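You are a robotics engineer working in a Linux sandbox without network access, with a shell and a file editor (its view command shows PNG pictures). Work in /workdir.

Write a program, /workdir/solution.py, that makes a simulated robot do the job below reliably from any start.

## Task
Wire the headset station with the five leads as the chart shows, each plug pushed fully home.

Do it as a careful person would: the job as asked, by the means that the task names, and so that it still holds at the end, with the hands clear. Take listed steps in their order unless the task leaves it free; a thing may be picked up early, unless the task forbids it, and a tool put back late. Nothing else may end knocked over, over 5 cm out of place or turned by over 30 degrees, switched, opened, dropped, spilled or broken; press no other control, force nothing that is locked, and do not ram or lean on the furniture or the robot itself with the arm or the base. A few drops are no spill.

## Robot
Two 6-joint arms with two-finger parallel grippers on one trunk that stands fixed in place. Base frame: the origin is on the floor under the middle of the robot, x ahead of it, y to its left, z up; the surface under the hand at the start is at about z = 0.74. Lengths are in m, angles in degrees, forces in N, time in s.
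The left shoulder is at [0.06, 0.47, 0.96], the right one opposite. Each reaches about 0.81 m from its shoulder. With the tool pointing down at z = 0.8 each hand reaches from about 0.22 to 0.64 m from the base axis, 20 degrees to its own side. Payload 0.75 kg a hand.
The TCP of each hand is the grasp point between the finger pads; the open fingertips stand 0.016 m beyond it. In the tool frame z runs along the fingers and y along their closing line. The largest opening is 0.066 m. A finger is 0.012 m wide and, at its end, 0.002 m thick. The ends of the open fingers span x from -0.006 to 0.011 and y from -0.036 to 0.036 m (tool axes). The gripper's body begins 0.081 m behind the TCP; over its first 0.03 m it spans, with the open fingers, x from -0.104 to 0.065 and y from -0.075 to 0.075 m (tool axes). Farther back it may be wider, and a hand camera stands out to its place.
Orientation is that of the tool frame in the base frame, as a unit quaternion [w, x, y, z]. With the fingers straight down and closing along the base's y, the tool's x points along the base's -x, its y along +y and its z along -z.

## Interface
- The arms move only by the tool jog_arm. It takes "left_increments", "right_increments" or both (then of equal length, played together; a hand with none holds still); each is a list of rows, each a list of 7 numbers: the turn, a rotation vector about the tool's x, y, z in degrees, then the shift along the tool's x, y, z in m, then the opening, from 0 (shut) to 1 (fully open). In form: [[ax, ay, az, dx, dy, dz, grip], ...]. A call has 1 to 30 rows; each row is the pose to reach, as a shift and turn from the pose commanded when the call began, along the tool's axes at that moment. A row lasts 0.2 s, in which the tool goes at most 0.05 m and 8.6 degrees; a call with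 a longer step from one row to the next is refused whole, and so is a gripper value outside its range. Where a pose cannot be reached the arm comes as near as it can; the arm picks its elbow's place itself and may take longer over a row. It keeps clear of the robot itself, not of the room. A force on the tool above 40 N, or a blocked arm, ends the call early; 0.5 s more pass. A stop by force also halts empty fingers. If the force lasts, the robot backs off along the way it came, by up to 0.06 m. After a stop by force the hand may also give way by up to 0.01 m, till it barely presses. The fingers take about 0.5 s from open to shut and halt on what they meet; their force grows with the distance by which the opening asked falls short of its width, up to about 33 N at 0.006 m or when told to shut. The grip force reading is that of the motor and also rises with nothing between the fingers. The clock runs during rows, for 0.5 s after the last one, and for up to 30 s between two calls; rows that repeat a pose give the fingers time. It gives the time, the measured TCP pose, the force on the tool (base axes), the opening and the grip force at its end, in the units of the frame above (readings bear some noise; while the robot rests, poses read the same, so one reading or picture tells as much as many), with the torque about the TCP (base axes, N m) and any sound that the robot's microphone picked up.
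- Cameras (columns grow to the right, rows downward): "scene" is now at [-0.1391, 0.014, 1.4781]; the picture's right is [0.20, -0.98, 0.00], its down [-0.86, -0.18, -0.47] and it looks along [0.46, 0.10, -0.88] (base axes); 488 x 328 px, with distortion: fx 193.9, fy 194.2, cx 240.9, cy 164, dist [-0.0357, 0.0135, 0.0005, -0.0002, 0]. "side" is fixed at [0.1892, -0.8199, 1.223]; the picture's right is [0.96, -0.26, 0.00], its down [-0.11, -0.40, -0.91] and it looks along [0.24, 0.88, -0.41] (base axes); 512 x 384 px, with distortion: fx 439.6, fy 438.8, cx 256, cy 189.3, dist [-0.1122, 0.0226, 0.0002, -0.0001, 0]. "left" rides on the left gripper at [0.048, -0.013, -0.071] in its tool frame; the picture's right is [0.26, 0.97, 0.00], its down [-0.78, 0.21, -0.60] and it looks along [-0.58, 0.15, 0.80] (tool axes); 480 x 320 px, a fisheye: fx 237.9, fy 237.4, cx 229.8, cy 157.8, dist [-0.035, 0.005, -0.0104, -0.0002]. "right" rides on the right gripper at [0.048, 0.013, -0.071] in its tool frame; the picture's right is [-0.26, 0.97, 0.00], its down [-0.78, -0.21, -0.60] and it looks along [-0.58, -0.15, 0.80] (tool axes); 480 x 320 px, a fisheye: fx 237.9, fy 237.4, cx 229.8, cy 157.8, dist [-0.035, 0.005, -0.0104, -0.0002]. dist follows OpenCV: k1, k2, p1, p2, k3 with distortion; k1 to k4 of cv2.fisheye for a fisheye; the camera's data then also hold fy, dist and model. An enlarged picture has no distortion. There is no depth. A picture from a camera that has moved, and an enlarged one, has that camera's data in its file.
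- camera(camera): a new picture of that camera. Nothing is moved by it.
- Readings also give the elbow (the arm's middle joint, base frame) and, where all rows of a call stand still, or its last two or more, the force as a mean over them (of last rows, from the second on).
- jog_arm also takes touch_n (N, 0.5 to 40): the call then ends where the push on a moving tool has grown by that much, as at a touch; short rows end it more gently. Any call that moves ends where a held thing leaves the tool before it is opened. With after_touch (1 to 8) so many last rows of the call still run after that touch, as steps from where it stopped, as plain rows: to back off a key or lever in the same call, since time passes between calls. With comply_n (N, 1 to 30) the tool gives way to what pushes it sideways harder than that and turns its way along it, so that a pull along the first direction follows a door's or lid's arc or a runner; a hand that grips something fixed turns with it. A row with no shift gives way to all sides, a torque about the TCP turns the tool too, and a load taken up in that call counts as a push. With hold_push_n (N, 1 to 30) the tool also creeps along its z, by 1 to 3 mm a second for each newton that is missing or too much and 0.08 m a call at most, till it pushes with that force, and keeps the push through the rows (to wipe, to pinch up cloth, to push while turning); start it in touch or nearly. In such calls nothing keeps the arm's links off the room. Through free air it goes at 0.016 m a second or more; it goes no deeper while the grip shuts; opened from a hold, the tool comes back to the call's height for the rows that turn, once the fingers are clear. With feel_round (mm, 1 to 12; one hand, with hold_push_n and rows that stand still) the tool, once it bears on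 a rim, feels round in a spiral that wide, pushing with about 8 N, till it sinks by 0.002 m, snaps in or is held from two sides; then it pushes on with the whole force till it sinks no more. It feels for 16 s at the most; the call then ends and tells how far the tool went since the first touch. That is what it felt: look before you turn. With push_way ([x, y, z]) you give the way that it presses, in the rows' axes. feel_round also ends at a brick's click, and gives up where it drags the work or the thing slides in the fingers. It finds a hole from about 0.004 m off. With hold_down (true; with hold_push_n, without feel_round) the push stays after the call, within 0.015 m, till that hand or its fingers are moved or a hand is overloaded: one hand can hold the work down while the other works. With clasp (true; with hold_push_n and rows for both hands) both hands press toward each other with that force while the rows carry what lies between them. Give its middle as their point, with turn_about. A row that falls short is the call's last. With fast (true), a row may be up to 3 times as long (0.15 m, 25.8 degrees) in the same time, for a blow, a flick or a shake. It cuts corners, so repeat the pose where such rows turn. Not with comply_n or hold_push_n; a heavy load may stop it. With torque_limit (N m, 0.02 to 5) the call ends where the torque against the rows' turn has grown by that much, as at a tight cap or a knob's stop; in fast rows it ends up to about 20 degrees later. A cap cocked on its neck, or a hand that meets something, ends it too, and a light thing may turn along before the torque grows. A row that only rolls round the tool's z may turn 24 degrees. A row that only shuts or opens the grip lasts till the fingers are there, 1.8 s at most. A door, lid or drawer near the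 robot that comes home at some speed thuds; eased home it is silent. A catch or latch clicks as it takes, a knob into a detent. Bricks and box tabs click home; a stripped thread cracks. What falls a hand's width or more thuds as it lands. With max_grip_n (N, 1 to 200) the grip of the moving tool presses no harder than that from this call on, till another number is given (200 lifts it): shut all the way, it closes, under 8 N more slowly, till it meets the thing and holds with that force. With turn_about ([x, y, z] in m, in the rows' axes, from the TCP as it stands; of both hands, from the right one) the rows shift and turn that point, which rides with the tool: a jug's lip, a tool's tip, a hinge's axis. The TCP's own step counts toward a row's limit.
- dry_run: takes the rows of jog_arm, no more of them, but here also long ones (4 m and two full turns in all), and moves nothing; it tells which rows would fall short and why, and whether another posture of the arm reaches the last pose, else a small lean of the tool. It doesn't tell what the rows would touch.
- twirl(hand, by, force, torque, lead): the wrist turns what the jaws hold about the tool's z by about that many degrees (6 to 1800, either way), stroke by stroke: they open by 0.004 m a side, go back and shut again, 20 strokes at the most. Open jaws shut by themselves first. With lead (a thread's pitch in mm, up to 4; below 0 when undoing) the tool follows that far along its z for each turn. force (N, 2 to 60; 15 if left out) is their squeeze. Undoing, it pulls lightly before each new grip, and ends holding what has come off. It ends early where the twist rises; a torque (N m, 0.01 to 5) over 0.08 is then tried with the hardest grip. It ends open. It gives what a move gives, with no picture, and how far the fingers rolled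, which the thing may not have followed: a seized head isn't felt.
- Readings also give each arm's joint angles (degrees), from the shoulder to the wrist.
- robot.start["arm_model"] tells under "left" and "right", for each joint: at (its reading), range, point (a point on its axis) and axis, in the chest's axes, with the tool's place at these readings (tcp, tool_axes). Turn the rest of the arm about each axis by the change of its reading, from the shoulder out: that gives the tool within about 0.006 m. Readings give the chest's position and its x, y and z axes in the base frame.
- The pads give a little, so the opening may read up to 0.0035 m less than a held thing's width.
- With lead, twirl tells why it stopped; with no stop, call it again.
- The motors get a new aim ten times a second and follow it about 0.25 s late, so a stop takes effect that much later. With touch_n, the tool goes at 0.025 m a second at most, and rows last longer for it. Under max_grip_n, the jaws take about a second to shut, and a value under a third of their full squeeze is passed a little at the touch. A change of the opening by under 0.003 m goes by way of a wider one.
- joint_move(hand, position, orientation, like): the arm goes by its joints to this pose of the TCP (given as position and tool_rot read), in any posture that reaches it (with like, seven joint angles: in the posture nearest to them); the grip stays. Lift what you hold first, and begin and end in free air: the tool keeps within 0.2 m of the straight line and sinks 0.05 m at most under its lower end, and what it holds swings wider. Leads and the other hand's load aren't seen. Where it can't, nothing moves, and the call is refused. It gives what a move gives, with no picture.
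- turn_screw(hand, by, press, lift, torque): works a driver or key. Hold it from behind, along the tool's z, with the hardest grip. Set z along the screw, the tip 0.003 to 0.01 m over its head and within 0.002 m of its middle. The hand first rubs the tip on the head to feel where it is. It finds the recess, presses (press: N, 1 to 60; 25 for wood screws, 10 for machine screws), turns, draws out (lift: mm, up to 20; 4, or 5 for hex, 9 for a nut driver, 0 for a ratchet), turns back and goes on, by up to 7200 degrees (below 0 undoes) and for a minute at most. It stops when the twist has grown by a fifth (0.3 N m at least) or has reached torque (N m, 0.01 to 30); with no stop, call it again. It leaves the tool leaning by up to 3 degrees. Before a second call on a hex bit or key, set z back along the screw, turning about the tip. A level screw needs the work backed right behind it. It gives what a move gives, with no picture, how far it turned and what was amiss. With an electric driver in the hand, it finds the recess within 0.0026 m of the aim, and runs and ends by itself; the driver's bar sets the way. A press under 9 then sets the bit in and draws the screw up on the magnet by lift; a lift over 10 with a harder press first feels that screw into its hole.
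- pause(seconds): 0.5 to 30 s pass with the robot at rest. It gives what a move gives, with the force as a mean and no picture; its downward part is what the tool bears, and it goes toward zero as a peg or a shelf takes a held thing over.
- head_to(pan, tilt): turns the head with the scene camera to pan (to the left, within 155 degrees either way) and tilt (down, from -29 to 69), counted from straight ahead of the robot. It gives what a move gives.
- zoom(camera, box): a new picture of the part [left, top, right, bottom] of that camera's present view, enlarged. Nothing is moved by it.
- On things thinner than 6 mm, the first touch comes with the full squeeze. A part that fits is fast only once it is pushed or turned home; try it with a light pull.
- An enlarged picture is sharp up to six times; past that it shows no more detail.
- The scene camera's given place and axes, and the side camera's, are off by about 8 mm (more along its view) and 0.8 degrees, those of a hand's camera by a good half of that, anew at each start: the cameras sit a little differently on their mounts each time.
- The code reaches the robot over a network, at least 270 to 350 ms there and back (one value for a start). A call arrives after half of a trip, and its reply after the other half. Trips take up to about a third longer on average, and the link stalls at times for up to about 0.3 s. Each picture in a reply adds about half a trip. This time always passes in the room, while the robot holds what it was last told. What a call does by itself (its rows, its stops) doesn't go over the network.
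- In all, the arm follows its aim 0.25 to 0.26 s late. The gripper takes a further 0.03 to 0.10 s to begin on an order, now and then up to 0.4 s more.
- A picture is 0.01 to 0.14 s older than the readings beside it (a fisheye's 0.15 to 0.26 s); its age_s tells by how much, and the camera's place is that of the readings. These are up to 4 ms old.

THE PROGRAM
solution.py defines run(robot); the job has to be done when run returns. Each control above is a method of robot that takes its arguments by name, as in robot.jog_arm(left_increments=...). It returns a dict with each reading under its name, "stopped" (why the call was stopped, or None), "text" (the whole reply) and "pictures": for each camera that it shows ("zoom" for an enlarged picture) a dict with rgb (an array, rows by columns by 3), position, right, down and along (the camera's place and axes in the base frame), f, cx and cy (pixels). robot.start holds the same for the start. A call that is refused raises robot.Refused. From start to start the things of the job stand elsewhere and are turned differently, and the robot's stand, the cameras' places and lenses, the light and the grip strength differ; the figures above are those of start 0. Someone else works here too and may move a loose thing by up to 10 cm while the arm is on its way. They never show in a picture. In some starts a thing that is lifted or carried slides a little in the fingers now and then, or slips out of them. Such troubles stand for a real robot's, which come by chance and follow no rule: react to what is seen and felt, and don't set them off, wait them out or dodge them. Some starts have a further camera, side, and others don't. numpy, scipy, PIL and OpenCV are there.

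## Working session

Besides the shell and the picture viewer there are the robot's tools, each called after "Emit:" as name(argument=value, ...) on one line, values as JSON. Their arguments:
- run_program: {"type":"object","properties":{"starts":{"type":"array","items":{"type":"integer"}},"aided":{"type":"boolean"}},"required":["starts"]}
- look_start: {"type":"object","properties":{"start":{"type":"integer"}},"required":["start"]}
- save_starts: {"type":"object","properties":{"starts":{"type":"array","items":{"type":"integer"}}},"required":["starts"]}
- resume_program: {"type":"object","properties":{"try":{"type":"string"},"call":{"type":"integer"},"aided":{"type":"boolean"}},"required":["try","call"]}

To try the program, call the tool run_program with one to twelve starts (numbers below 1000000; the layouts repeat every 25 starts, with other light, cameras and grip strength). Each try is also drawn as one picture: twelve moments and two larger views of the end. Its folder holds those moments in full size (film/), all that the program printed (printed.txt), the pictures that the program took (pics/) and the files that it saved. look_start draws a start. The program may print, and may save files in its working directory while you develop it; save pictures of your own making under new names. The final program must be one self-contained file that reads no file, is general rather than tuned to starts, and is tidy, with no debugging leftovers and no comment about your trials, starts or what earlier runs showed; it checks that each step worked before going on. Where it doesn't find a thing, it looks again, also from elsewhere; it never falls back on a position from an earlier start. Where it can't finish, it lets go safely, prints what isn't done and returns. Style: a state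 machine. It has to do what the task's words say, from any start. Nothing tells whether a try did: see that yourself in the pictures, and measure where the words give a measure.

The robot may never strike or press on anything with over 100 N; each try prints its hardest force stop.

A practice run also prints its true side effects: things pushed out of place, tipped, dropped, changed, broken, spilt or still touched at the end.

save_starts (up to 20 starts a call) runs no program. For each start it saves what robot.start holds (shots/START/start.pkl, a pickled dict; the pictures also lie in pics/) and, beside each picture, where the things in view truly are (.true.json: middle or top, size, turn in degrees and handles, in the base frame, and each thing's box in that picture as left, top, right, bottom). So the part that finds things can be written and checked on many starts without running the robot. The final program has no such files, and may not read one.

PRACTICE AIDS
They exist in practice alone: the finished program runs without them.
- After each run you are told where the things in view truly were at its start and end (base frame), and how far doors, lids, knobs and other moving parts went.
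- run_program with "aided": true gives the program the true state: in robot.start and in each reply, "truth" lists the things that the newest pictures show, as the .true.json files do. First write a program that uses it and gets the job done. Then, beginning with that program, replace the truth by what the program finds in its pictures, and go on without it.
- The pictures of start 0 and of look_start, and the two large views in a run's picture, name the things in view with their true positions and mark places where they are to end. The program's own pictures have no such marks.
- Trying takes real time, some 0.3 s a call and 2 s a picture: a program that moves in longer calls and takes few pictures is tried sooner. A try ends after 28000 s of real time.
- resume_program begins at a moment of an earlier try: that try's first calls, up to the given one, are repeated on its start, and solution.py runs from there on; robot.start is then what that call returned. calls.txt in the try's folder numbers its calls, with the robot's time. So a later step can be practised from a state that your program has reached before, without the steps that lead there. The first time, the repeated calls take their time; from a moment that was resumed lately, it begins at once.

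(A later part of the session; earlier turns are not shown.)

```bash
cd /workdir; cat src/70_wiring.py
```

```text
# ---------------------------------------------------------------------------------------------
# The job, as a state machine: each state returns the next one
# ---------------------------------------------------------------------------------------------

COLOURS = ("white", "yellow", "black", "red", "blue")
CRUISE = 0.86             # height of an empty hand's TCP on its way
CARRY = 0.812             # the same with a plug
PATIENCE = 12             # setbacks before a socket is given up
MOST_FAULTS = 6           # refused calls and the like, before the job is given up
NUDGES = ((0, 0), (0, 1.2), (1.6, 0), (0, -1.6), (-1.6, 0))     # outward and up, in mm, push after push
FORCES = (8, 13, 18, 23, 28)      # N, one after the other till the plug snaps home
LOOSE_GAP = 2.2           # mm between a plug's body and the front from which it is not fully home


def parking(side):
    return aim([0.25, 0.45 * SIDE[side], 1.0], 0, 10)


class Wiring:
    def __init__(self, robot):
        self.robot = robot
        self.hands = {side: Hand(robot, side) for side in SIDE}
        self.head = self.station = self.planner = None
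        self.setbacks = Counter()                 # for each socket
        self.relays = Counter()                   # for each socket: how often its plug was put down on the way
        self.evictions = Counter()                # and how often it has made way for another lead
        self.misses = Counter()                   # and how often in a row it could not be found or taken
        self.begun = set()                        # colours
        self.mirages = []                         # plugs that a hand has looked for in vain
        self.unchecked = set()                    # filled sockets that are yet to be looked at
        self.socket = self.lying = self.plan = None
        self.make_way = ()                        # the leads whose loops the plug is to be put clear of
        self.held = None                          # the pose of the plug in the tool frame
        self.sighted = None                       # which hand has last measured which socket
        self.changes = self.pushes = 0            # of plan, and with the plug now held
        self.faults = 0

    def run(self):
        state = self.calibrate
        while state is not None and self.faults < MOST_FAULTS + 2:
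            try:
                state = state()
            except (self.robot.Refused, ValueError, cv2.error) as fault:
                print(f"Fault in state {state.__name__}: {fault}")
                self.faults += 1
                state = self.recover
        for socket in CHART:
            if self.station is None or socket not in self.station.filled:
                print(f"Not done: {socket}.")

    # ----- helpers

    @property
    def hand(self):
        return self.hands[self.plan.hold.side]

    def park(self, *sides):
        for side in sides:
            hand = self.hands[side]
            if distance(hand.pose, parking(side)) > 0.03:
                hand.travel(parking(side), CRUISE, 0.045)

    def use(self, side):
        """One hand, with the other out of its way."""
        self.park(*(other for other in SIDE if other != side))
        return self.hands[side]

    def setback(self, what):
        self.setbacks[self.socket] += 1
        print(f"{self.socket}: {what}")

    def miss(self, what):
        self.setback(what)
        self.misses[self.socket] += 1

    def open_sockets(self, colour=None):
        return [socket for socket in CHART if socket not in self.station.filled and socket.device in self.station.found
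                and self.setbacks[socket] < PATIENCE and colour in (None, socket.colour)]

    def loose_plugs(self, colour):
        """For the open sockets of one lead, the plugs that the latest views of the table show for them."""
        ends = self.open_sockets(colour)
        seen = {plug: distinct([lying for table in self.planner.tables for shape in plug.shapes() for lying in table.plugs(colour, shape)
                                if all(lying.apart(mirage) > 12 * MM for mirage in self.mirages)])[:4]
                for plug in {socket.plug for socket in ends}}
        pairings = [{socket: lying for socket, lying in zip(ends, choice) if lying}
                    for choice in itertools.product(*(seen[socket.plug] + [None] for socket in ends))]
        best = max((pairing for pairing in pairings if len(distinct(pairing.values())) == len(pairing)),
                   key=lambda pairing: sum(lying.score for lying in pairing.values()))
        return dict(zip(best, sorted(best.values(), key=lambda lying: -lying.middle[1]))) if len(seen) == 1 else best

    def make_plan(self, socket, lying, picks, make_way, keep=None):
        """The best plan for a plug that lies there, or None. A plan to keep wins where it is nearly as good."""
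        plans = self.planner.plans(socket, lying, picks, make_way)
        for plan in plans:
            kept = keep is not None and (plan.hold.side, plan.spot is None) == (keep.hold.side, keep.spot is None)
            plan.cost += (plan.spot is not None) * (0.6 + self.relays[socket]) - 0.5 * kept
        return min(plans, key=lambda plan: plan.cost, default=None)

    def see_front(self, hand, device, port, sure, size):
        """Looks at a port and measures the front it is in. Returns the view and the fit, None if there is none."""
        front = self.station.fronts[device]
        view = hand.look(apply(front, [0, port.y * MM, 0.004]), size)
        seated = [inverse(view.pose) @ self.station.home(socket) for socket in self.station.filled if socket.device == device]
        with view.hiding([apply(home, box(*envelope(HDMI).T)) for home in seated], view.f / 60):
            fit = fit_face(view, device, port, inverse(view.pose) @ front, sure)
        if fit is not None:
            at_port = [0, port.y * MM, 0]
            self.station.shift(device, apply(hand.set_square(fit, front), at_port) - apply(front, at_port))
            view.pose = hand.pose @ hand.mount
        return view, fit

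    def see_lying(self, shapes, size, within):
        """Measures the plug near where it is thought to lie. Returns what the view shows of the table, or None."""
        colour, thought = self.socket.colour, self.lying
        table = Tabletop(self.hand.look(thought.middle, size), self.station, 0.2)

        def rank(lying):
            return lying.score - 5 * lying.apart(thought)

        guesses = [thought] if len(shapes) == 1 else []
        for shape in shapes:
            likely = table.plugs(colour, shape, thought.middle)
            guesses += sorted((lying for lying in likely if lying.apart(thought) < within), key=rank)[-3:]
        found = table.measure(colour, guesses, rank) if guesses else None
        if found is None or found.score < 0.5:
            return None
        self.lying = found
        return table

    def see_socket(self):
        """Measures the socket past the plug in the fingers. Returns the view."""
        socket, hand = self.socket, self.hand
        view = hand.look(apply(hand.pose @ self.held, [-0.004, 0, 0]), 170)
        with view.hiding([apply(inverse(hand.mount) @ self.held, solid) for solid in plug_solids(socket.plug)], view.f / 70):
            place = fit_port(view, socket.device, socket.port, inverse(view.pose) @ self.station.fronts[socket.device])
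        if place is not None:
            self.station.shift(socket.device, apply(view.pose, place) - self.station.home(socket)[:3, 3])
        return view

    def tip(self):
        """The end of the held plug, in mm: into the socket, to its left, and above it."""
        return apply(inverse(self.station.home(self.socket)) @ self.hand.pose @ self.held, [self.socket.plug.tip[0] * MM, 0, 0]) / MM

    def workable(self, held):
        """The plug's pose in the fingers, swivelled by as little as the arm needs to bring it home; or None."""
        socket, end = self.socket, ahead(self.socket.plug.tip[0])
        for pitch in (0, -2, 2, -4, 4):
            option = held @ end @ pose(rotation=turn("y", pitch)) @ inverse(end)
            tool = self.station.home(socket) @ ahead(1) @ inverse(option)
            if self.planner.pose_cost(self.hand.side, tool, socket.plug.body[1] + 10, socket) < math.inf:
                return option
        return None

    def draw_back(self, depth):
        """Takes the held plug straight back, till its end is no deeper than that."""
        excess = self.tip()[0] - depth
        if excess > 2:
            self.hand.move(pose(-excess * MM * self.station.home(self.socket)[:3, 0]) @ self.hand.pose, 0.004, False)

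    def tool_for(self, depth, left=0.0, above=0.0):
        """The tool's pose that puts the end of the held plug there."""
        return self.station.home(self.socket) @ pose(np.array([depth - self.socket.plug.tip[0], left, above]) * MM) @ inverse(self.held)

    def let_go(self):
        """Opens the fingers a little and lifts them clear."""
        hand = self.hand
        hand.grip(max(hand.opening, hand.width + 9 * MM))
        hand.move(up(22) @ hand.pose @ up(-12), 0.008, False)
        self.held = None

    def fumble(self, what):
        """A grasp has failed: another hold is to be preferred there."""
        self.miss(what)
        self.planner.failed.append((self.lying, self.plan.hold))
        self.let_go()
        return self.survey

    # ----- states

    def calibrate(self):
        """Each hand finds out where its camera sits, from a view of its fingers against the table."""
        for side, hand in self.hands.items():
            hand.opening = FULL_OPENING
            hand.swing_to(parking(side))
            for x, y in ((0.31, 0.42), (0.36, 0.47), (0.33, 0.3)):
                hand.travel(aim([x, y * SIDE[side], 0.84], 0, -5), CRUISE)
                view = hand.look(hand.pose[:3, 3], 300)
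                view.hidden[:] = 0
                mount = fit_mount(view, hand.mount, hand.width)
                if mount is not None:
                    hand.mount = mount
                    break
            self.park(side)
        return self.find_devices

    def find_devices(self):
        """The head finds the row; the hands measure each front in it."""
        for pan, tilt in ((0, 48), (0, 42), (12, 52), (-12, 52)):
            self.head = Head(self.robot, pan, tilt)
            middle = find_link_unit(self.head.wide)
            if middle is not None:
                break
        else:
            return self.finish
        self.station = Station(middle)
        self.planner = Planner(self.station)
        link, row = DEVICES["link unit"], list(DEVICES.values())
        for device in [row[index] for index in ((2, 1, 0, 3, 4) if middle[1] > 0 else (2, 3, 4, 1, 0))] * 2:
            port = device.ports[len(device.ports) // 2]
            for shift in ((0, 0, 0), (-0.02, 0.03, 0.01), (-0.02, -0.03, 0.01), (-0.04, 0, 0.03)):
                if device not in self.station.found:
                    side, tool = self.planner.viewpoint(apply(self.station.fronts[device], [-0.01, port.y * MM, 0.01]) + shift)
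                    hand = self.use(side)
                    hand.travel(tool, CRUISE)
                    self.see_front(hand, device, port, False, 250)
        if link in self.station.found:
            self.station.straighten()
            self.head.align(middle, apply(self.station.fronts[link], case(link).mean(axis=0)))
        return self.survey

    def survey(self):
        """With both hands out of the picture, the head looks over the table."""
        popped = any("pop" in hand.heard for hand in self.hands.values())
        for hand in self.hands.values():
            hand.heard.clear()
        if popped:
            self.unchecked |= self.station.filled
        if popped or not self.open_sockets():
            return self.inspect
        self.park(*SIDE)
        y = self.station.fronts[DEVICES["link unit"]][1, 3]
        self.planner.tables = [Tabletop(self.head.look([0.41, y + shift, TABLE], 0.62), self.station, 0.275) for shift in (0.24, -0.24)]
        return self.choose

    def choose(self):
        """Picks the next plug: one of the lead whose turn it is, or one that this lead's loop would cover."""
        colours = [colour for colour in COLOURS if self.open_sockets(colour)]
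        loose = {socket: lying for colour in colours for socket, lying in self.loose_plugs(colour).items()}
        order = self.planner.lead_order(colours, loose)
        first = min(order, key=lambda colour: (sum(self.setbacks[socket] for socket in self.open_sockets(colour)) // 5,
                                               colour not in self.begun))
        in_the_way = {socket: (first, *order[:order.index(socket.colour)]) for socket, lying in loose.items()
                      if socket.colour != first and lying.score > 0.5 and self.planner.covering(first, lying.middle) > 0.4
                      and self.evictions[socket] < 3 and self.setbacks[socket] < 5}
        wanted = in_the_way or dict.fromkeys(self.open_sockets(first), ())
        plans = {socket: self.make_plan(socket, loose[socket], self.planner.picks(loose[socket], self.planner.tables), make_way)
                 for socket, make_way in wanted.items() if socket in loose}

        def trouble(socket):
            plan, other = plans.get(socket), loose.get(partner(socket))
            if plan is None:
                return math.inf
            goal = plan.spot if wanted[socket] else self.station.home(socket)
            crosses = other is not None and (other.middle - loose[socket].middle)[1] * (goal[1, 3] - other.middle[1]) > 0
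            return min(plan.cost, 1 + plan.cost / 3) + 2 * crosses + 0.7 * self.setbacks[socket]

        socket = self.socket = min(wanted, key=trouble)
        self.lying, self.plan, self.make_way, self.changes = loose.get(socket), plans.get(socket), wanted[socket], 0
        if self.misses[socket] >= (1 if self.plan is None else 3):
            return self.tug
        return self.search if self.plan is None else self.sight_socket

    def tug(self):
        """A plug that can't be had is drawn into the open by its lead."""
        self.setback("the plug is to be drawn out by its lead")
        self.misses[self.socket] = 0
        found = self.planner.tugging(self.socket, self.lying)
        if found is None:
            return self.choose
        thought, hold = found
        hand, self.plan = self.use(hold.side), Plan(0, hold, None)
        self.planner.failed.append(found)
        hand.opening = 0.05
        for height, size in ((70, 240), (27, 170)):
            hand.travel(up(height) @ thought.pose @ hold.tool(STRETCH), CRUISE if height > 50 else 0)
            seen = Tabletop(hand.look(thought.middle, size), self.station, 0.2).stretches(self.socket.colour)
            if not seen:
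                return self.survey
            thought = max(seen, key=lambda stretch: stretch.score - 30 * stretch.apart(thought))
        hand.opening = 0.018
        hand.move(up(10) @ thought.pose @ hold.tool(STRETCH), 0.006)
        hand.move(up(-5) @ thought.pose @ hold.tool(STRETCH), 0.003, False)
        hand.grip(0, 5)
        if 0.8 * MM < hand.width < 7 * MM:
            raised = up(5) @ hand.pose
            hand.follow(line(hand.pose, raised, 0.003) + line(raised, pose(-0.07 * thought.pose[:3, 0]) @ raised, 0.008), False)
            self.mirages = []
        self.let_go()
        return self.survey

    def search(self):
        """No plug is in sight, or none can be taken: the hands look over the table from above."""
        self.miss("no plug to be had in the views so far")
        if self.setbacks[self.socket] % 2 == 0:
            self.mirages = []
        middle = self.station.fronts[DEVICES["link unit"]][1, 3]
        self.planner.tables = []
        for y in middle + np.arange(0.39, -0.4, -0.13):
            hand = self.use("left" if y > 0 else "right")
            hand.opening = FULL_OPENING
            hand.travel(aim([0.33 + 0.04 * (self.setbacks[self.socket] % 3), y, 0.92], 0, 0), CRUISE)
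            self.planner.tables.append(Tabletop(hand.look([0.37, y, TABLE], 290), self.station, 0.2))
        return self.choose if self.open_sockets() else self.inspect

    def sight_socket(self):
        """The open hand measures the socket from the posture in which it will bring the plug."""
        socket, hold = self.socket, self.plan.hold
        hand = self.use(hold.side)
        if self.plan.spot is not None or self.sighted == (hold.side, socket):
            return self.sight_plug
        hand.opening = 0.05
        for shift in ((-0.035, 0, 0.022), (-0.05, 0, 0.04)):
            hand.travel(pose(shift) @ self.station.home(socket) @ hold.tool(socket.plug), CRUISE)
            if any(self.see_front(hand, socket.device, socket.port, sure, 200)[1] for sure in (True, False)):
                self.sighted = (hold.side, socket)
                return self.sight_plug
        self.setback("the socket can't be made out")
        return self.survey

    def sight_plug(self):
        """From above the plug the hand measures how it lies, and the plan is made again for that."""
        hand, before = self.hand, (self.socket, self.plan.hold.side, self.plan.spot is None)
        steepness = (12, 0, 21)[self.setbacks[self.socket] % 3]
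        tools = {tilt: up(70) @ levelled(self.lying.pose) @ Hold(hand.side, tilt, 0.55).tool(self.lying.shape) for tilt in TILTS}
        hand.opening = 0.06
        hand.travel(tools[min(tools, key=lambda tilt: self.planner.pose_cost(hand.side, tools[tilt], 60) + abs(tilt - steepness) / 20)], CRUISE)
        sockets = {shape: socket for socket in self.open_sockets(self.socket.colour) + [self.socket] for shape in socket.plug.shapes()}
        table = self.see_lying(list(sockets), 240, 0.12)
        if table is None:
            self.mirages.append(self.lying)
            self.miss("no such plug where it seemed to lie")
            return self.survey
        self.socket = sockets[self.lying.shape]
        plan = self.make_plan(self.socket, self.lying, self.planner.picks(self.lying, [table]), self.make_way, self.plan)
        if plan is None:
            self.miss("the plug can't be reached")
            return self.survey
        self.plan = plan
        if before == (self.socket, plan.hold.side, plan.spot is None) or plan.hold.side == hand.side and plan.spot is not None:
            return self.grasp
        self.changes += 1
        if self.changes < 3:
            return self.sight_socket
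        self.miss("no plan holds from one look to the next")
        return self.survey

    def grasp(self):
        """A last look from close above; then the fingers go down on both sides of the plug and shut."""
        shape, hand, hold = self.lying.shape, self.hand, self.plan.hold
        hand.opening = (shape.body[1] + 26) * MM
        above = up(27) @ levelled(self.lying.pose) @ Hold(hold.side, hold.tilt, max(hold.back, 0.55)).tool(shape)
        if distance(hand.pose, above) > 0.08 or np.abs(backward(hold.side, above) - hand.joints).max() > 35:
            hand.travel(above, CRUISE)
        else:
            hand.move(above, 0.012)
        table = self.see_lying([shape], 170, 0.02)
        if table is None:
            return self.fumble("the plug is no longer to be seen")
        (right, _), (left, _) = finger_gaps(table, self.lying, hold.back)
        hand.opening = (right + left) * MM
        goal = self.lying.pose @ pose([0, (left - right) / 2 * MM, 0]) @ hold.tool(shape)
        hand.follow(line(hand.pose, up(16) @ goal, 0.006) + line(up(16) @ goal, up(11) @ goal, 0.003))
        for _ in range(2):
            hand.move(goal, 0.004, False)
            if (hand.pose - goal)[2, 3] < 1.2 * MM:
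                break
        if (hand.pose - goal)[2, 3] > 7 * MM:
            return self.fumble("the fingers don't get down beside the plug")
        held = squared(inverse(hand.pose) @ self.lying.pose)
        hand.grip(0, 5)
        width = hand.width / MM + 1
        felt = min(self.socket.plug.shapes(), key=lambda shape: abs(shape.body[1] - width)) if hold.back < 1 else shape
        if not (abs(felt.body[1] - width) < 1.3 if hold.back < 1 else 3 < width < 10):
            return self.fumble("the fingers have not shut on the plug alone")
        if felt != shape:
            self.lying.shape = felt
            self.plan = self.make_plan(self.socket, self.lying, {hold: 0}, self.make_way) or self.plan
        if not self.make_way:
            self.begun.add(self.socket.colour)
        self.held, self.pushes, self.misses[self.socket] = held, 0, 0
        return self.lift

    def lift(self):
        """Draws the plug back from under what may lie on it and from the devices, and raises it."""
        hand = self.hand
        raised = up(5) @ hand.pose
        drawn = pose(-0.03 * levelled(raised @ self.held)[:3, 0]) @ raised
        if self.planner.pose_cost(hand.side, drawn, 20) == math.inf:
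            drawn = raised
        in_lane = up(12) @ pose([min(self.station.lane() - (drawn @ self.held)[0, 3], 0), 0, 0]) @ drawn
        hand.follow(line(hand.pose, raised, 0.003) + line(raised, drawn, 0.008) + line(drawn, in_lane, 0.01), False)
        return self.carry if self.plan.spot is None else self.put_down

    def put_down(self):
        """Carries the plug to its spot on the table and lets it go there."""
        hand, tool = self.hand, self.plan.spot @ self.plan.hold.tool(self.lying.shape)
        hand.travel(up(12) @ tool, CARRY, 0.022)
        hand.move(up(1.5) @ tool, 0.003, False)
        self.let_go()
        (self.evictions if self.make_way else self.relays)[self.socket] += 1
        self.setbacks[self.socket] += self.relays[self.socket] > 2
        self.mirages = []
        return self.survey

    def carry(self):
        """Brings the plug before its socket."""
        self.hand.travel(self.tool_for(-40, 0, 4), CARRY, 0.022)
        return self.align

    def align(self):
        """The camera measures the plug in the fingers from a little way off, and the socket from closer."""
        socket, hand = self.socket, self.hand
        self.draw_back(-36)
        hand.settle()
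        hand.move(self.tool_for(-24), 0.004)
        if abs(hand.width / MM + 1 - socket.plug.body[1]) > 2.5:
            self.setback("the plug has slipped in the fingers")
            if hand.width > 2 * MM:
                return self.give_back
            self.let_go()
            return self.survey
        view = self.see_socket()
        with view.hiding([apply(inverse(view.pose) @ self.station.home(socket), port_marks(socket.port))], 2):
            fit = fit_held(view, socket.plug, inverse(hand.mount), self.held)
        held = self.workable(self.held if fit is None else hand.mount @ fit.pose)
        if held is None or fit is None and self.pushes > 0:
            self.setback("the plug has swivelled in the fingers")
            return self.give_back
        self.held = held
        marks = apply(self.station.fronts[socket.device], face_edges(socket.device).points)

        def in_sight(left):
            return view.visible(view.project(apply(inverse(self.tool_for(-11, left) @ hand.mount), marks))).sum()

        hand.move(self.tool_for(-11, max((0, 4, -4, 8, -8), key=lambda left: min(in_sight(left), 90))), 0.003)
        self.see_socket()
        return self.push

    def push(self):
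        """Enters the tip lightly; if it goes in, pushes on till the plug snaps home."""
        hand, length = self.hand, self.socket.plug.tip[0]
        outward, above = NUDGES[self.pushes]
        offset = np.array([(outward + 1.6 * math.sin(math.radians(hand.joints[0]))) * SIDE[hand.side], above + 1.2])
        self.pushes += 1
        for left_over in (2, 1, 0):
            hand.move(self.tool_for(-2, *offset), 0.003)
            if not left_over or np.linalg.norm(self.tip()[1:] - offset) < 1:
                break
            hand.move(self.tool_for(-13, *offset), 0.004)
        depths, heard = [], len(hand.heard)

        def latched():
            return hand.heard[heard:][-1:] == ["snap"]

        for depth in (4.5, 7):
            hand.move(self.tool_for(depth, *offset), 0.002, False)
            depths.append(self.tip()[0])
        if depths[1] > 2.5 or depths[1] - depths[0] > 0.8:
            entry = self.tip()[1:]
            for newtons in FORCES:
                drift = self.tip()[1:] - entry
                if not latched() and not hand.adrift and np.linalg.norm(drift) < 4:
                    hand.press(self.tool_for(length, *(entry - drift)), self.station.home(self.socket), newtons)
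        if latched():
            return self.release
        if self.pushes < len(NUDGES):
            return self.align
        self.setback("the plug doesn't go in")
        self.planner.refused.append((self.socket, self.plan.hold))
        return self.give_back

    def give_back(self):
        """The plug is put down, to be taken anew."""
        socket, hand, planner = self.socket, self.hand, self.planner
        self.draw_back(-45)
        self.lying, self.sighted = Lying(socket.plug, hand.pose @ self.held, 1.0), None
        spots, costs = planner.spots(socket, self.lying)
        plan = planner.relay(socket.plug, {self.plan.hold: 0}, spots, costs + planner.onward(socket, spots, planner.seatings(socket)))
        self.plan = plan or Plan(0, self.plan.hold, spots[costs.argmin()])
        return self.put_down

    def release(self):
        """Eases the push and lets the seated plug go."""
        self.hand.follow([ahead(1) @ self.hand.pose], False)
        self.let_go()
        self.station.filled.add(self.socket)
        self.unchecked = set(self.station.filled)
        self.mirages = []
        return self.survey

    def inspect(self):
        """Looks, at one socket after the other, whether the plug's body lies against the front."""
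        if not self.unchecked:
            return self.survey if self.open_sockets() else self.finish
        socket = self.socket = max(self.unchecked, key=lambda socket: self.station.home(socket)[1, 3])
        self.unchecked.remove(socket)
        gaps, bare = [], 0
        for shift in ((0, 0, 0), (-0.01, 0.02, 0.005), (-0.01, -0.02, 0.005), (-0.02, 0, 0.01)):
            side, tool = self.planner.viewpoint(apply(self.station.home(socket), [0.005, 0, -0.008]) + shift)
            hand = self.use(side)
            hand.opening = 0.06
            hand.travel(tool, CRUISE - 0.03)
            view, face = self.see_front(hand, socket.device, socket.port, True, 190)
            if face is None:
                continue
            if hole_shows(view, socket.device, socket.port, face.pose):
                bare += 1
                if bare < 2:
                    continue
                self.setback("the plug has come out of its socket")
                self.station.filled.remove(socket)
                return self.inspect
            gap = seated_gap(view, socket.plug, face.pose @ pose([0, socket.port.y * MM, 0]))
            if gap is not None and gap < LOOSE_GAP:
                return self.inspect
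            if gap is not None and face.share > 0.8:
                gaps.append(gap)
        if len(gaps) < 2:
            print(f"{socket}: the plug has snapped home, but can't be made out")
            return self.inspect
        self.lying = Lying(socket.plug, self.station.home(socket) @ ahead(-np.median(gaps)), 1.0)
        return self.take_out

    def take_out(self):
        """Grips a plug that is not fully home, to draw it out and push it in anew."""
        socket, seatings = self.socket, self.planner.seatings(self.socket)
        self.setback("the plug is not fully home")
        if self.setbacks[socket] >= PATIENCE or not seatings:
            self.station.filled.remove(socket)
            return self.inspect
        self.plan = Plan(0, min(seatings, key=lambda hold: seatings[hold] + hold.cost), None)
        hand, tool = self.use(self.plan.hold.side), self.plan.hold.tool(socket.plug)
        in_socket = inverse(self.station.home(socket)) @ self.lying.pose
        hand.opening = 0.05
        hand.travel(pose([-0.02, 0, 0.035]) @ self.lying.pose @ tool, CRUISE)
        self.see_front(hand, socket.device, socket.port, True, 200)
        placed = self.station.home(socket) @ in_socket
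        hand.opening = (socket.plug.body[1] + 12) * MM
        hand.follow(line(hand.pose, up(20) @ placed @ tool, 0.008) + line(up(20) @ placed @ tool, placed @ tool, 0.004), False)
        self.held, self.pushes, self.make_way = squared(inverse(hand.pose) @ placed), 0, ()
        hand.grip(0, 5)
        self.station.filled.remove(socket)
        return self.align

    def recover(self):
        """After a fault, what is held is set down where it is, and the work is taken up afresh."""
        if self.held is not None:
            self.draw_back(-45)
            lowest = apply(self.hand.pose @ self.held, box(*envelope(self.socket.plug).T))[:, 2].min()
            self.hand.move(pose([0, 0, TABLE + 2 * MM - lowest]) @ self.hand.pose, 0.004, False)
            self.let_go()
        if self.faults >= MOST_FAULTS:
            return self.finish
        return self.survey if self.station is not None and self.station.found else self.calibrate

    def finish(self):
        """Takes the hands clear."""
        self.park(*SIDE)
        return None
```

```bash
cd /workdir; cat src/60_plan.py src/42_station.py
```

```text
# ---------------------------------------------------------------------------------------------
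# Planning: which lead comes next, which hand takes a plug, how it holds it, and where it brings it
# ---------------------------------------------------------------------------------------------

TILTS = range(-24, 46, 3)
BACKS = {0.36: 0.35, 0.55: 0.0, 0.75: 0.2, 1.27: 0.7, 1.65: 1.2}      # each with its cost
HAND_BODY = np.vstack([box(np.linspace(-104, 65, 7), np.linspace(-75, 75, 7), (-81, -111)), box((35, 62), (-25, 25), [-68])]) * MM
LEAD_SPAN = 0.27          # a plug is put down no farther than this from its seated other end


@dataclass(frozen=True)
class Hold:
    side: str
    tilt: float           # degrees by which the fingers lean toward the plug's tip
    back: float           # where they cross the plug, in lengths of its body from the front; over 1: on its lead

    @functools.cache
    def tool(self, plug):
        """The tool in the plug's frame, the fingertips just clear of what the plug lies on."""
        tilt = math.radians(self.tilt)
        height = 5 * abs(math.sin(tilt)) + 0.5 - plug.body[2] / 2
        fingertips = np.array([-self.back * plug.body[0] - height * math.tan(tilt), 0, height]) * MM
        return aim(fingertips, 0, self.tilt) @ up(-16)

    @property
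    def cost(self):
        return ((self.tilt - 21) / 45) ** 2 + BACKS[self.back]


HOLDS = [Hold(side, tilt, back) for side in SIDE for tilt in TILTS for back in BACKS]


@dataclass
class Plan:
    cost: float
    hold: Hold
    spot: np.ndarray      # where the plug is put down on the way; None if it goes to its socket


@functools.cache
def hand_points(opening):
    """Points on the surface of a hand that is open by so many mm, in the tool frame."""
    shares = np.linspace(0, 1, 9)[:, None, None]
    finger = (FINGER[:4] * (1 - shares) + FINGER[4:] * shares).reshape(-1, 3)
    return np.vstack([*fingers(opening * MM, (finger, KNUCKLE)), HAND_BODY])


def finger_gaps(table, lying, back):
    """For the right and the left finger: how far from the plug's axis it best goes down, and how much it meets."""
    half = lying.shape.body[1] / 2 if back < 1 else BOOT[1]
    gaps, along = np.array([1.8, 3, 5]), -back * lying.shape.body[0] + np.arange(-8, 7, 1.5)
    result = []
    for side in (-1, 1):
        swept = np.array([box(along, side * (half + np.linspace(0.8, gap + 3, 8)), [0]) for gap in gaps]) * MM
        met = table.clutter(apply(lying.pose, swept), lying) * (gaps + 2) / 6 + 0.02 * (5 - gaps)
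        result.append((half + gaps[met.argmin()], met.min()))
    return result


class Planner:
    def __init__(self, station):
        self.station = station
        self.tables = []          # the latest views of the whole table
        self.failed = []          # grasps that have failed: how the plug lay, and the hold
        self.refused = []         # pushes that have failed: the socket and the hold

    def pose_cost(self, side, tool, opening, apart_from=None):
        """How awkward a tool pose is, for the arm and for what stands near; infinite if it won't do."""
        cost = float(strain(side, tool))
        if cost == math.inf:
            return cost
        room = min(self.station.clearance(apply(tool, hand_points(opening)), apart_from), apply(tool, HAND_BODY)[:, 2].min() - TABLE)
        return cost + max(1 - room / (8 * MM), 0) ** 2 if room > 1 * MM else math.inf

    def viewpoint(self, target, sides=tuple(SIDE)):
        """The easiest hand and tool pose for a look at a front from above and before it."""
        options = [(side, aim(target + [-back, 0, 0.065], 0, tilt), abs(tilt - 24) / 60 + 8 * (back - 0.03))
                   for side in sides for tilt in range(12, 41, 4) for back in (0.03, 0.05)]
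        return min(options, key=lambda option: option[2] + self.pose_cost(*option[:2], 66))[:2]

    def covering(self, colour, places):
        """From 0 to 1 for each place: how surely it will lie under or inside a lead's loop once that is seated."""
        ends = np.array([self.station.home(socket)[:2, 3] for socket in CHART if socket.colour == colour])
        before, beside = np.moveaxis(np.abs(places[..., :2] - ends.mean(axis=0)), -1, 0)
        half = abs(ends[0, 1] - ends[1, 1]) / 2
        margin = np.interp(before, (0.06, 0.1), (0.05, 0.035))
        return np.clip((0.235 - 0.3 * half - before) / 0.04, 0, 1) * np.clip((half + margin - beside) / 0.03, 0, 1)

    def lead_order(self, colours, loose):
        """The order in which the fewest loose plugs have to make way for loops; outer ones do so more easily."""
        ys = [lying.middle[1] for lying in loose.values()]
        burden = Counter()
        for (socket, lying), colour in itertools.product(loose.items(), colours):
            between = sum(other.colour != socket.colour and y > lying.middle[1] for other, y in zip(loose, ys))
            outer = between in (0, sum(other.colour != socket.colour for other in loose))
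            burden[colour, socket.colour] += self.covering(colour, lying.middle) * (1 if outer else 2.5)
        return min(itertools.permutations(colours), key=lambda order: sum(burden[pair] for pair in itertools.combinations(order, 2)))

    def seatings(self, socket):
        """The holds with which a plug can be pushed into a socket, and their costs."""
        plug, home = socket.plug, self.station.home(socket)
        refused = [hold for other, hold in self.refused if other == socket]
        costs = {hold: self.pose_cost(hold.side, home @ ahead(1) @ hold.tool(plug), plug.body[1] + 10, socket)
                 + strain(hold.side, home @ ahead(5) @ hold.tool(plug)) / 4
                 + sum(0.6 for other in refused if other.side == hold.side and abs(hold.tilt - other.tilt) < 7)
                 for hold in HOLDS if hold.tilt > 0 and hold.back < 1}
        return {hold: cost for hold, cost in costs.items() if cost < math.inf}

    def picks(self, lying, tables):
        """The holds with which a lying plug can be taken, and their costs."""
        crowding = {back: max(sum(met for _, met in finger_gaps(table, lying, back)) for table in tables) for back in BACKS}
        failed = [hold for other, hold in self.failed if other.apart(lying) < 20 * MM]
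        costs = {hold: self.pose_cost(hold.side, lying.pose @ hold.tool(lying.shape), lying.shape.body[1] + 10)
                 + hold.cost + 3 * crowding[hold.back]
                 + sum(0.9 * (hold.back == other.back) + 0.5 * (abs(hold.tilt - other.tilt) < 10) for other in failed)
                 for hold in HOLDS}
        return {hold: cost for hold, cost in costs.items() if cost < math.inf}

    def tugging(self, socket, lying):
        """A stretch of a lead by which its loose plug can be drawn into the open, and the hold for it; or None."""
        def cost(stretch):
            place = stretch.middle
            if partner(socket) in self.station.filled:
                astray = -min(np.linalg.norm(place - self.station.home(partner(socket))[:3, 3]), 0.2)
            else:
                astray = 0 if lying is None else stretch.apart(lying)
            tried = sum(other.apart(stretch) < 20 * MM for other, _ in self.failed)
            return 20 * astray + 30 * abs(self.station.gap(place) - 0.09) + 0.5 * tried - 2 * stretch.score

        stretches = [stretch for table in self.tables for stretch in table.stretches(socket.colour)
                     if stretch.middle[0] > 0.36 and self.station.gap(stretch.middle) > 0.06]
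        for stretch in sorted(stretches, key=cost)[:4]:
            picks = {hold: cost for hold, cost in self.picks(stretch, self.tables).items() if hold.back == 0.55}
            if picks:
                return stretch, min(picks, key=picks.get)
        return None

    def spots(self, socket, lying):
        """Poses in which a plug might be put down, each turned as its lead would pull it, and their costs."""
        station, home = self.station, self.station.home(partner(socket))
        seated = partner(socket) in station.filled
        places = box(np.arange(0.33, station.lane() - 0.01, 0.015), np.arange(-0.52, 0.53, 0.015), [TABLE + socket.plug.body[2] / 2 * MM])
        if seated:
            places = places[np.linalg.norm(places - home[:3, 3], axis=1) < LEAD_SPAN]
        x, y, _ = (places - apply(home if seated else levelled(lying.pose), [-0.13, 0, 0])).T
        spots = pose(places, turn("z", 0.6 * np.degrees(np.arctan2(y, np.maximum(x, 0.05)))))
        room = apply(spots, box(np.arange(-62, 18, 3), np.arange(-21, 22, 3), [0]) * MM)
        clutter = np.max([table.clutter(room, lying) for table in self.tables], axis=0)
        unseen = 1 - np.any([table.shows(room) for table in self.tables], axis=0).mean(axis=1)
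        return spots, 5 * clutter + 2 * unseen + np.linalg.norm(places - lying.pose[:3, 3], axis=1)

    def onward(self, socket, spots, seatings):
        """What it will cost to bring a plug from each spot to its socket, should it turn a little when let go."""
        options = [(hold, cost + hold.cost) for hold, cost in seatings.items() if hold.back == 0.55]
        costs = [np.min([np.full(len(spots), 6.0)] + [
            cost + strain(hold.side, spots @ pose([0.01, 0, 0], turn("z", yaw)) @ hold.tool(socket.plug))
            for hold, cost in options], axis=0) for yaw in (-20, 20)]
        return np.mean(costs, axis=0) + np.linalg.norm((spots - self.station.home(socket))[:, :3, 3], axis=1)

    def relay(self, shape, picks, spots, costs):
        """The best plan that puts a plug down on one of these spots, or None. One on its side is rolled over."""
        roll = min(math.degrees(math.atan2(*shape.body[1:])) + 10, 48)
        releases = [up(7) @ spots @ pose(rotation=turn("x", way * roll)) for way in (-1, 1)] if shape.tipped else [spots]
        plans = []
        for hold, release in itertools.product(sorted(picks, key=picks.get)[:60], releases):
            totals = picks[hold] + costs + strain(hold.side, release @ hold.tool(shape))
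            plans += [Plan(totals[index], hold, release[index]) for index in np.argsort(totals)[:3]]
        for plan in sorted(plans, key=lambda plan: plan.cost):
            if plan.cost + self.pose_cost(plan.hold.side, plan.spot @ plan.hold.tool(shape), shape.body[1] + 10) < math.inf:
                return plan
        return None

    def plans(self, socket, lying, picks, make_way):
        """The best direct plan of each hand and the best by way of a spot; only the last if the plug is to make way."""
        spots, costs = self.spots(socket, lying)
        plans = []
        if make_way:
            costs = costs + 4 * np.max([self.covering(colour, spots[:, :3, 3] - 0.016 * spots[:, :3, 0]) for colour in make_way], axis=0)
        else:
            seatings = self.seatings(socket)
            costs = costs + self.onward(socket, spots, seatings)
            for side in SIDE if not lying.shape.tipped else ():
                direct = [Plan(cost + picks[hold], hold, None) for hold, cost in seatings.items() if hold in picks and hold.side == side]
                plans.append(min(direct, key=lambda plan: plan.cost, default=None))
        return [plan for plan in plans + [self.relay(lying.shape, picks, spots, costs)] if plan is not None]
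# ---------------------------------------------------------------------------------------------
# The station: the chart, and what is known of the devices and sockets
# ---------------------------------------------------------------------------------------------

@dataclass(frozen=True)
class Socket:
    colour: str
    device: Device
    port: Port
    plug: Plug

    def __str__(self):
        return f"{self.colour} lead, {self.device.name} {self.port.label}"


CHART = tuple(Socket(colour, DEVICES[name], DEVICES[name].port(label), plug) for colour, name, label, plug in (
    ("white", "charger", "INPUT", USB_C), ("white", "power supply", "USB", USB_A),
    ("red", "power supply", "DC", BARREL), ("red", "link unit", "DC", BARREL),
    ("black", "link unit", "VIDEO", HDMI), ("black", "mini computer", "VIDEO", HDMI),
    ("blue", "link unit", "USB", USB_A), ("blue", "mini computer", "USB", USB_A),
    ("yellow", "mini computer", "LAN", RJ45), ("yellow", "router", "LAN", RJ45)))

DEVICE_GAP = 0.045        # between neighbours in the row, roughly
ANTENNAS = np.array([[0.06, -0.04, 0.0], [0.1, 0.04, 0.1]])
PLATFORM = np.array([[-0.3, -0.7, 0.0], [0.175, 0.7, 0.85]])


def partner(socket):
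    return next(other for other in CHART if other.colour == socket.colour and other != socket)


def case(device):
    """The lowest and the highest corner of a device's case, in its frame."""
    depth, width, height = np.array(device.size) * MM
    return np.array([[0, -width / 2, -SOCKET_HEIGHT], [depth, width / 2, height - SOCKET_HEIGHT]])


def envelope(plug):
    """The same for a plug's body and boot."""
    length, width, height = np.array(plug.body) * MM
    return np.array([[-length - BOOT[0] * MM, -width / 2, -height / 2], [0, width / 2, height / 2]])


class Station:
    def __init__(self, link_middle):
        """Begins with a guess at the row of devices, from the middle of the link unit."""
        link = DEVICES["link unit"]
        widths = np.array([device.size[1] * MM + DEVICE_GAP for device in DEVICES.values()])
        places = dict(zip(DEVICES.values(), widths / 2 - np.cumsum(widths)))
        self.fronts = {device: pose(link_middle + [-link.size[0] / 2 * MM, y - places[link], 0])
                       for device, y in places.items()}
        self.found = set()        # devices whose front a hand camera has measured
        self.filled = set()       # sockets with a plug in them

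    def shift(self, device, step):
        """Corrects a front by a measured step, and along with it those that are still guessed."""
        for other in set(self.fronts) - self.found | {device}:
            self.fronts[other] = pose(step) @ self.fronts[other]
        self.found.add(device)

    def straighten(self):
        """Turns every front square to the row that the measured ones make."""
        places = np.array([self.fronts[device][:3, 3] for device in self.found])
        x, y, _ = (places - places.mean(axis=0)).T
        facing = turn("z", -math.degrees(math.atan2(x @ y, y @ y + 0.1)))
        self.fronts = {device: pose(front[:3, 3], facing) for device, front in self.fronts.items()}

    def home(self, socket):
        """The pose of a plug that is fully home in a socket."""
        return self.fronts[socket.device] @ pose([0, socket.port.y * MM, 0])

    def boxes(self, apart_from=None):
        """What stands on the table: the frame and the two corners of each thing's box."""
        return ([(front, case(device)) for device, front in self.fronts.items()]
                + [(self.home(socket), envelope(socket.plug)) for socket in self.filled - {apart_from}])

    def solids(self):
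        margin = np.array([[-1, -3, -1], [1, 3, 3]]) * MM
        return [apply(frame, box(*(corners + margin).T)) for frame, corners in self.boxes()]

    def clearance(self, points, apart_from=None):
        """How near the points come to a device, a seated plug or the robot's platform."""
        nearest = math.inf
        for frame, (low, high) in self.boxes(apart_from) + [(self.fronts[DEVICES["router"]], ANTENNAS), (pose(), PLATFORM)]:
            local = apply(inverse(frame), points)
            nearest = min(nearest, np.maximum(low - local, local - high).max(axis=1).min())
        return nearest

    def gap(self, places):
        """How far each place on the table lies from the nearest device."""
        gaps = []
        for device, front in self.fronts.items():
            local, (low, high) = apply(inverse(front), places)[..., :2], case(device)[:, :2]
            gaps.append(np.linalg.norm(np.maximum(np.maximum(low - local, local - high), 0), axis=-1))
        return np.min(gaps, axis=0)

    def faces(self, places):
        """Which places lie on the part of the table before the devices."""
        x, y, _ = np.array([front[:3, 3] for front in self.fronts.values()])[::-1].T
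        return (places[..., 0] < np.interp(places[..., 1], y, x) + 0.008) & (np.abs(places[..., 1] - y.mean()) < 0.52)

    def lane(self):
        """The x up to which a plug can be carried along the row."""
        return min(front[0, 3] for front in self.fronts.values()) - 0.055


# ---------------------------------------------------------------------------------------------
# Finding things on the table
# ---------------------------------------------------------------------------------------------
```

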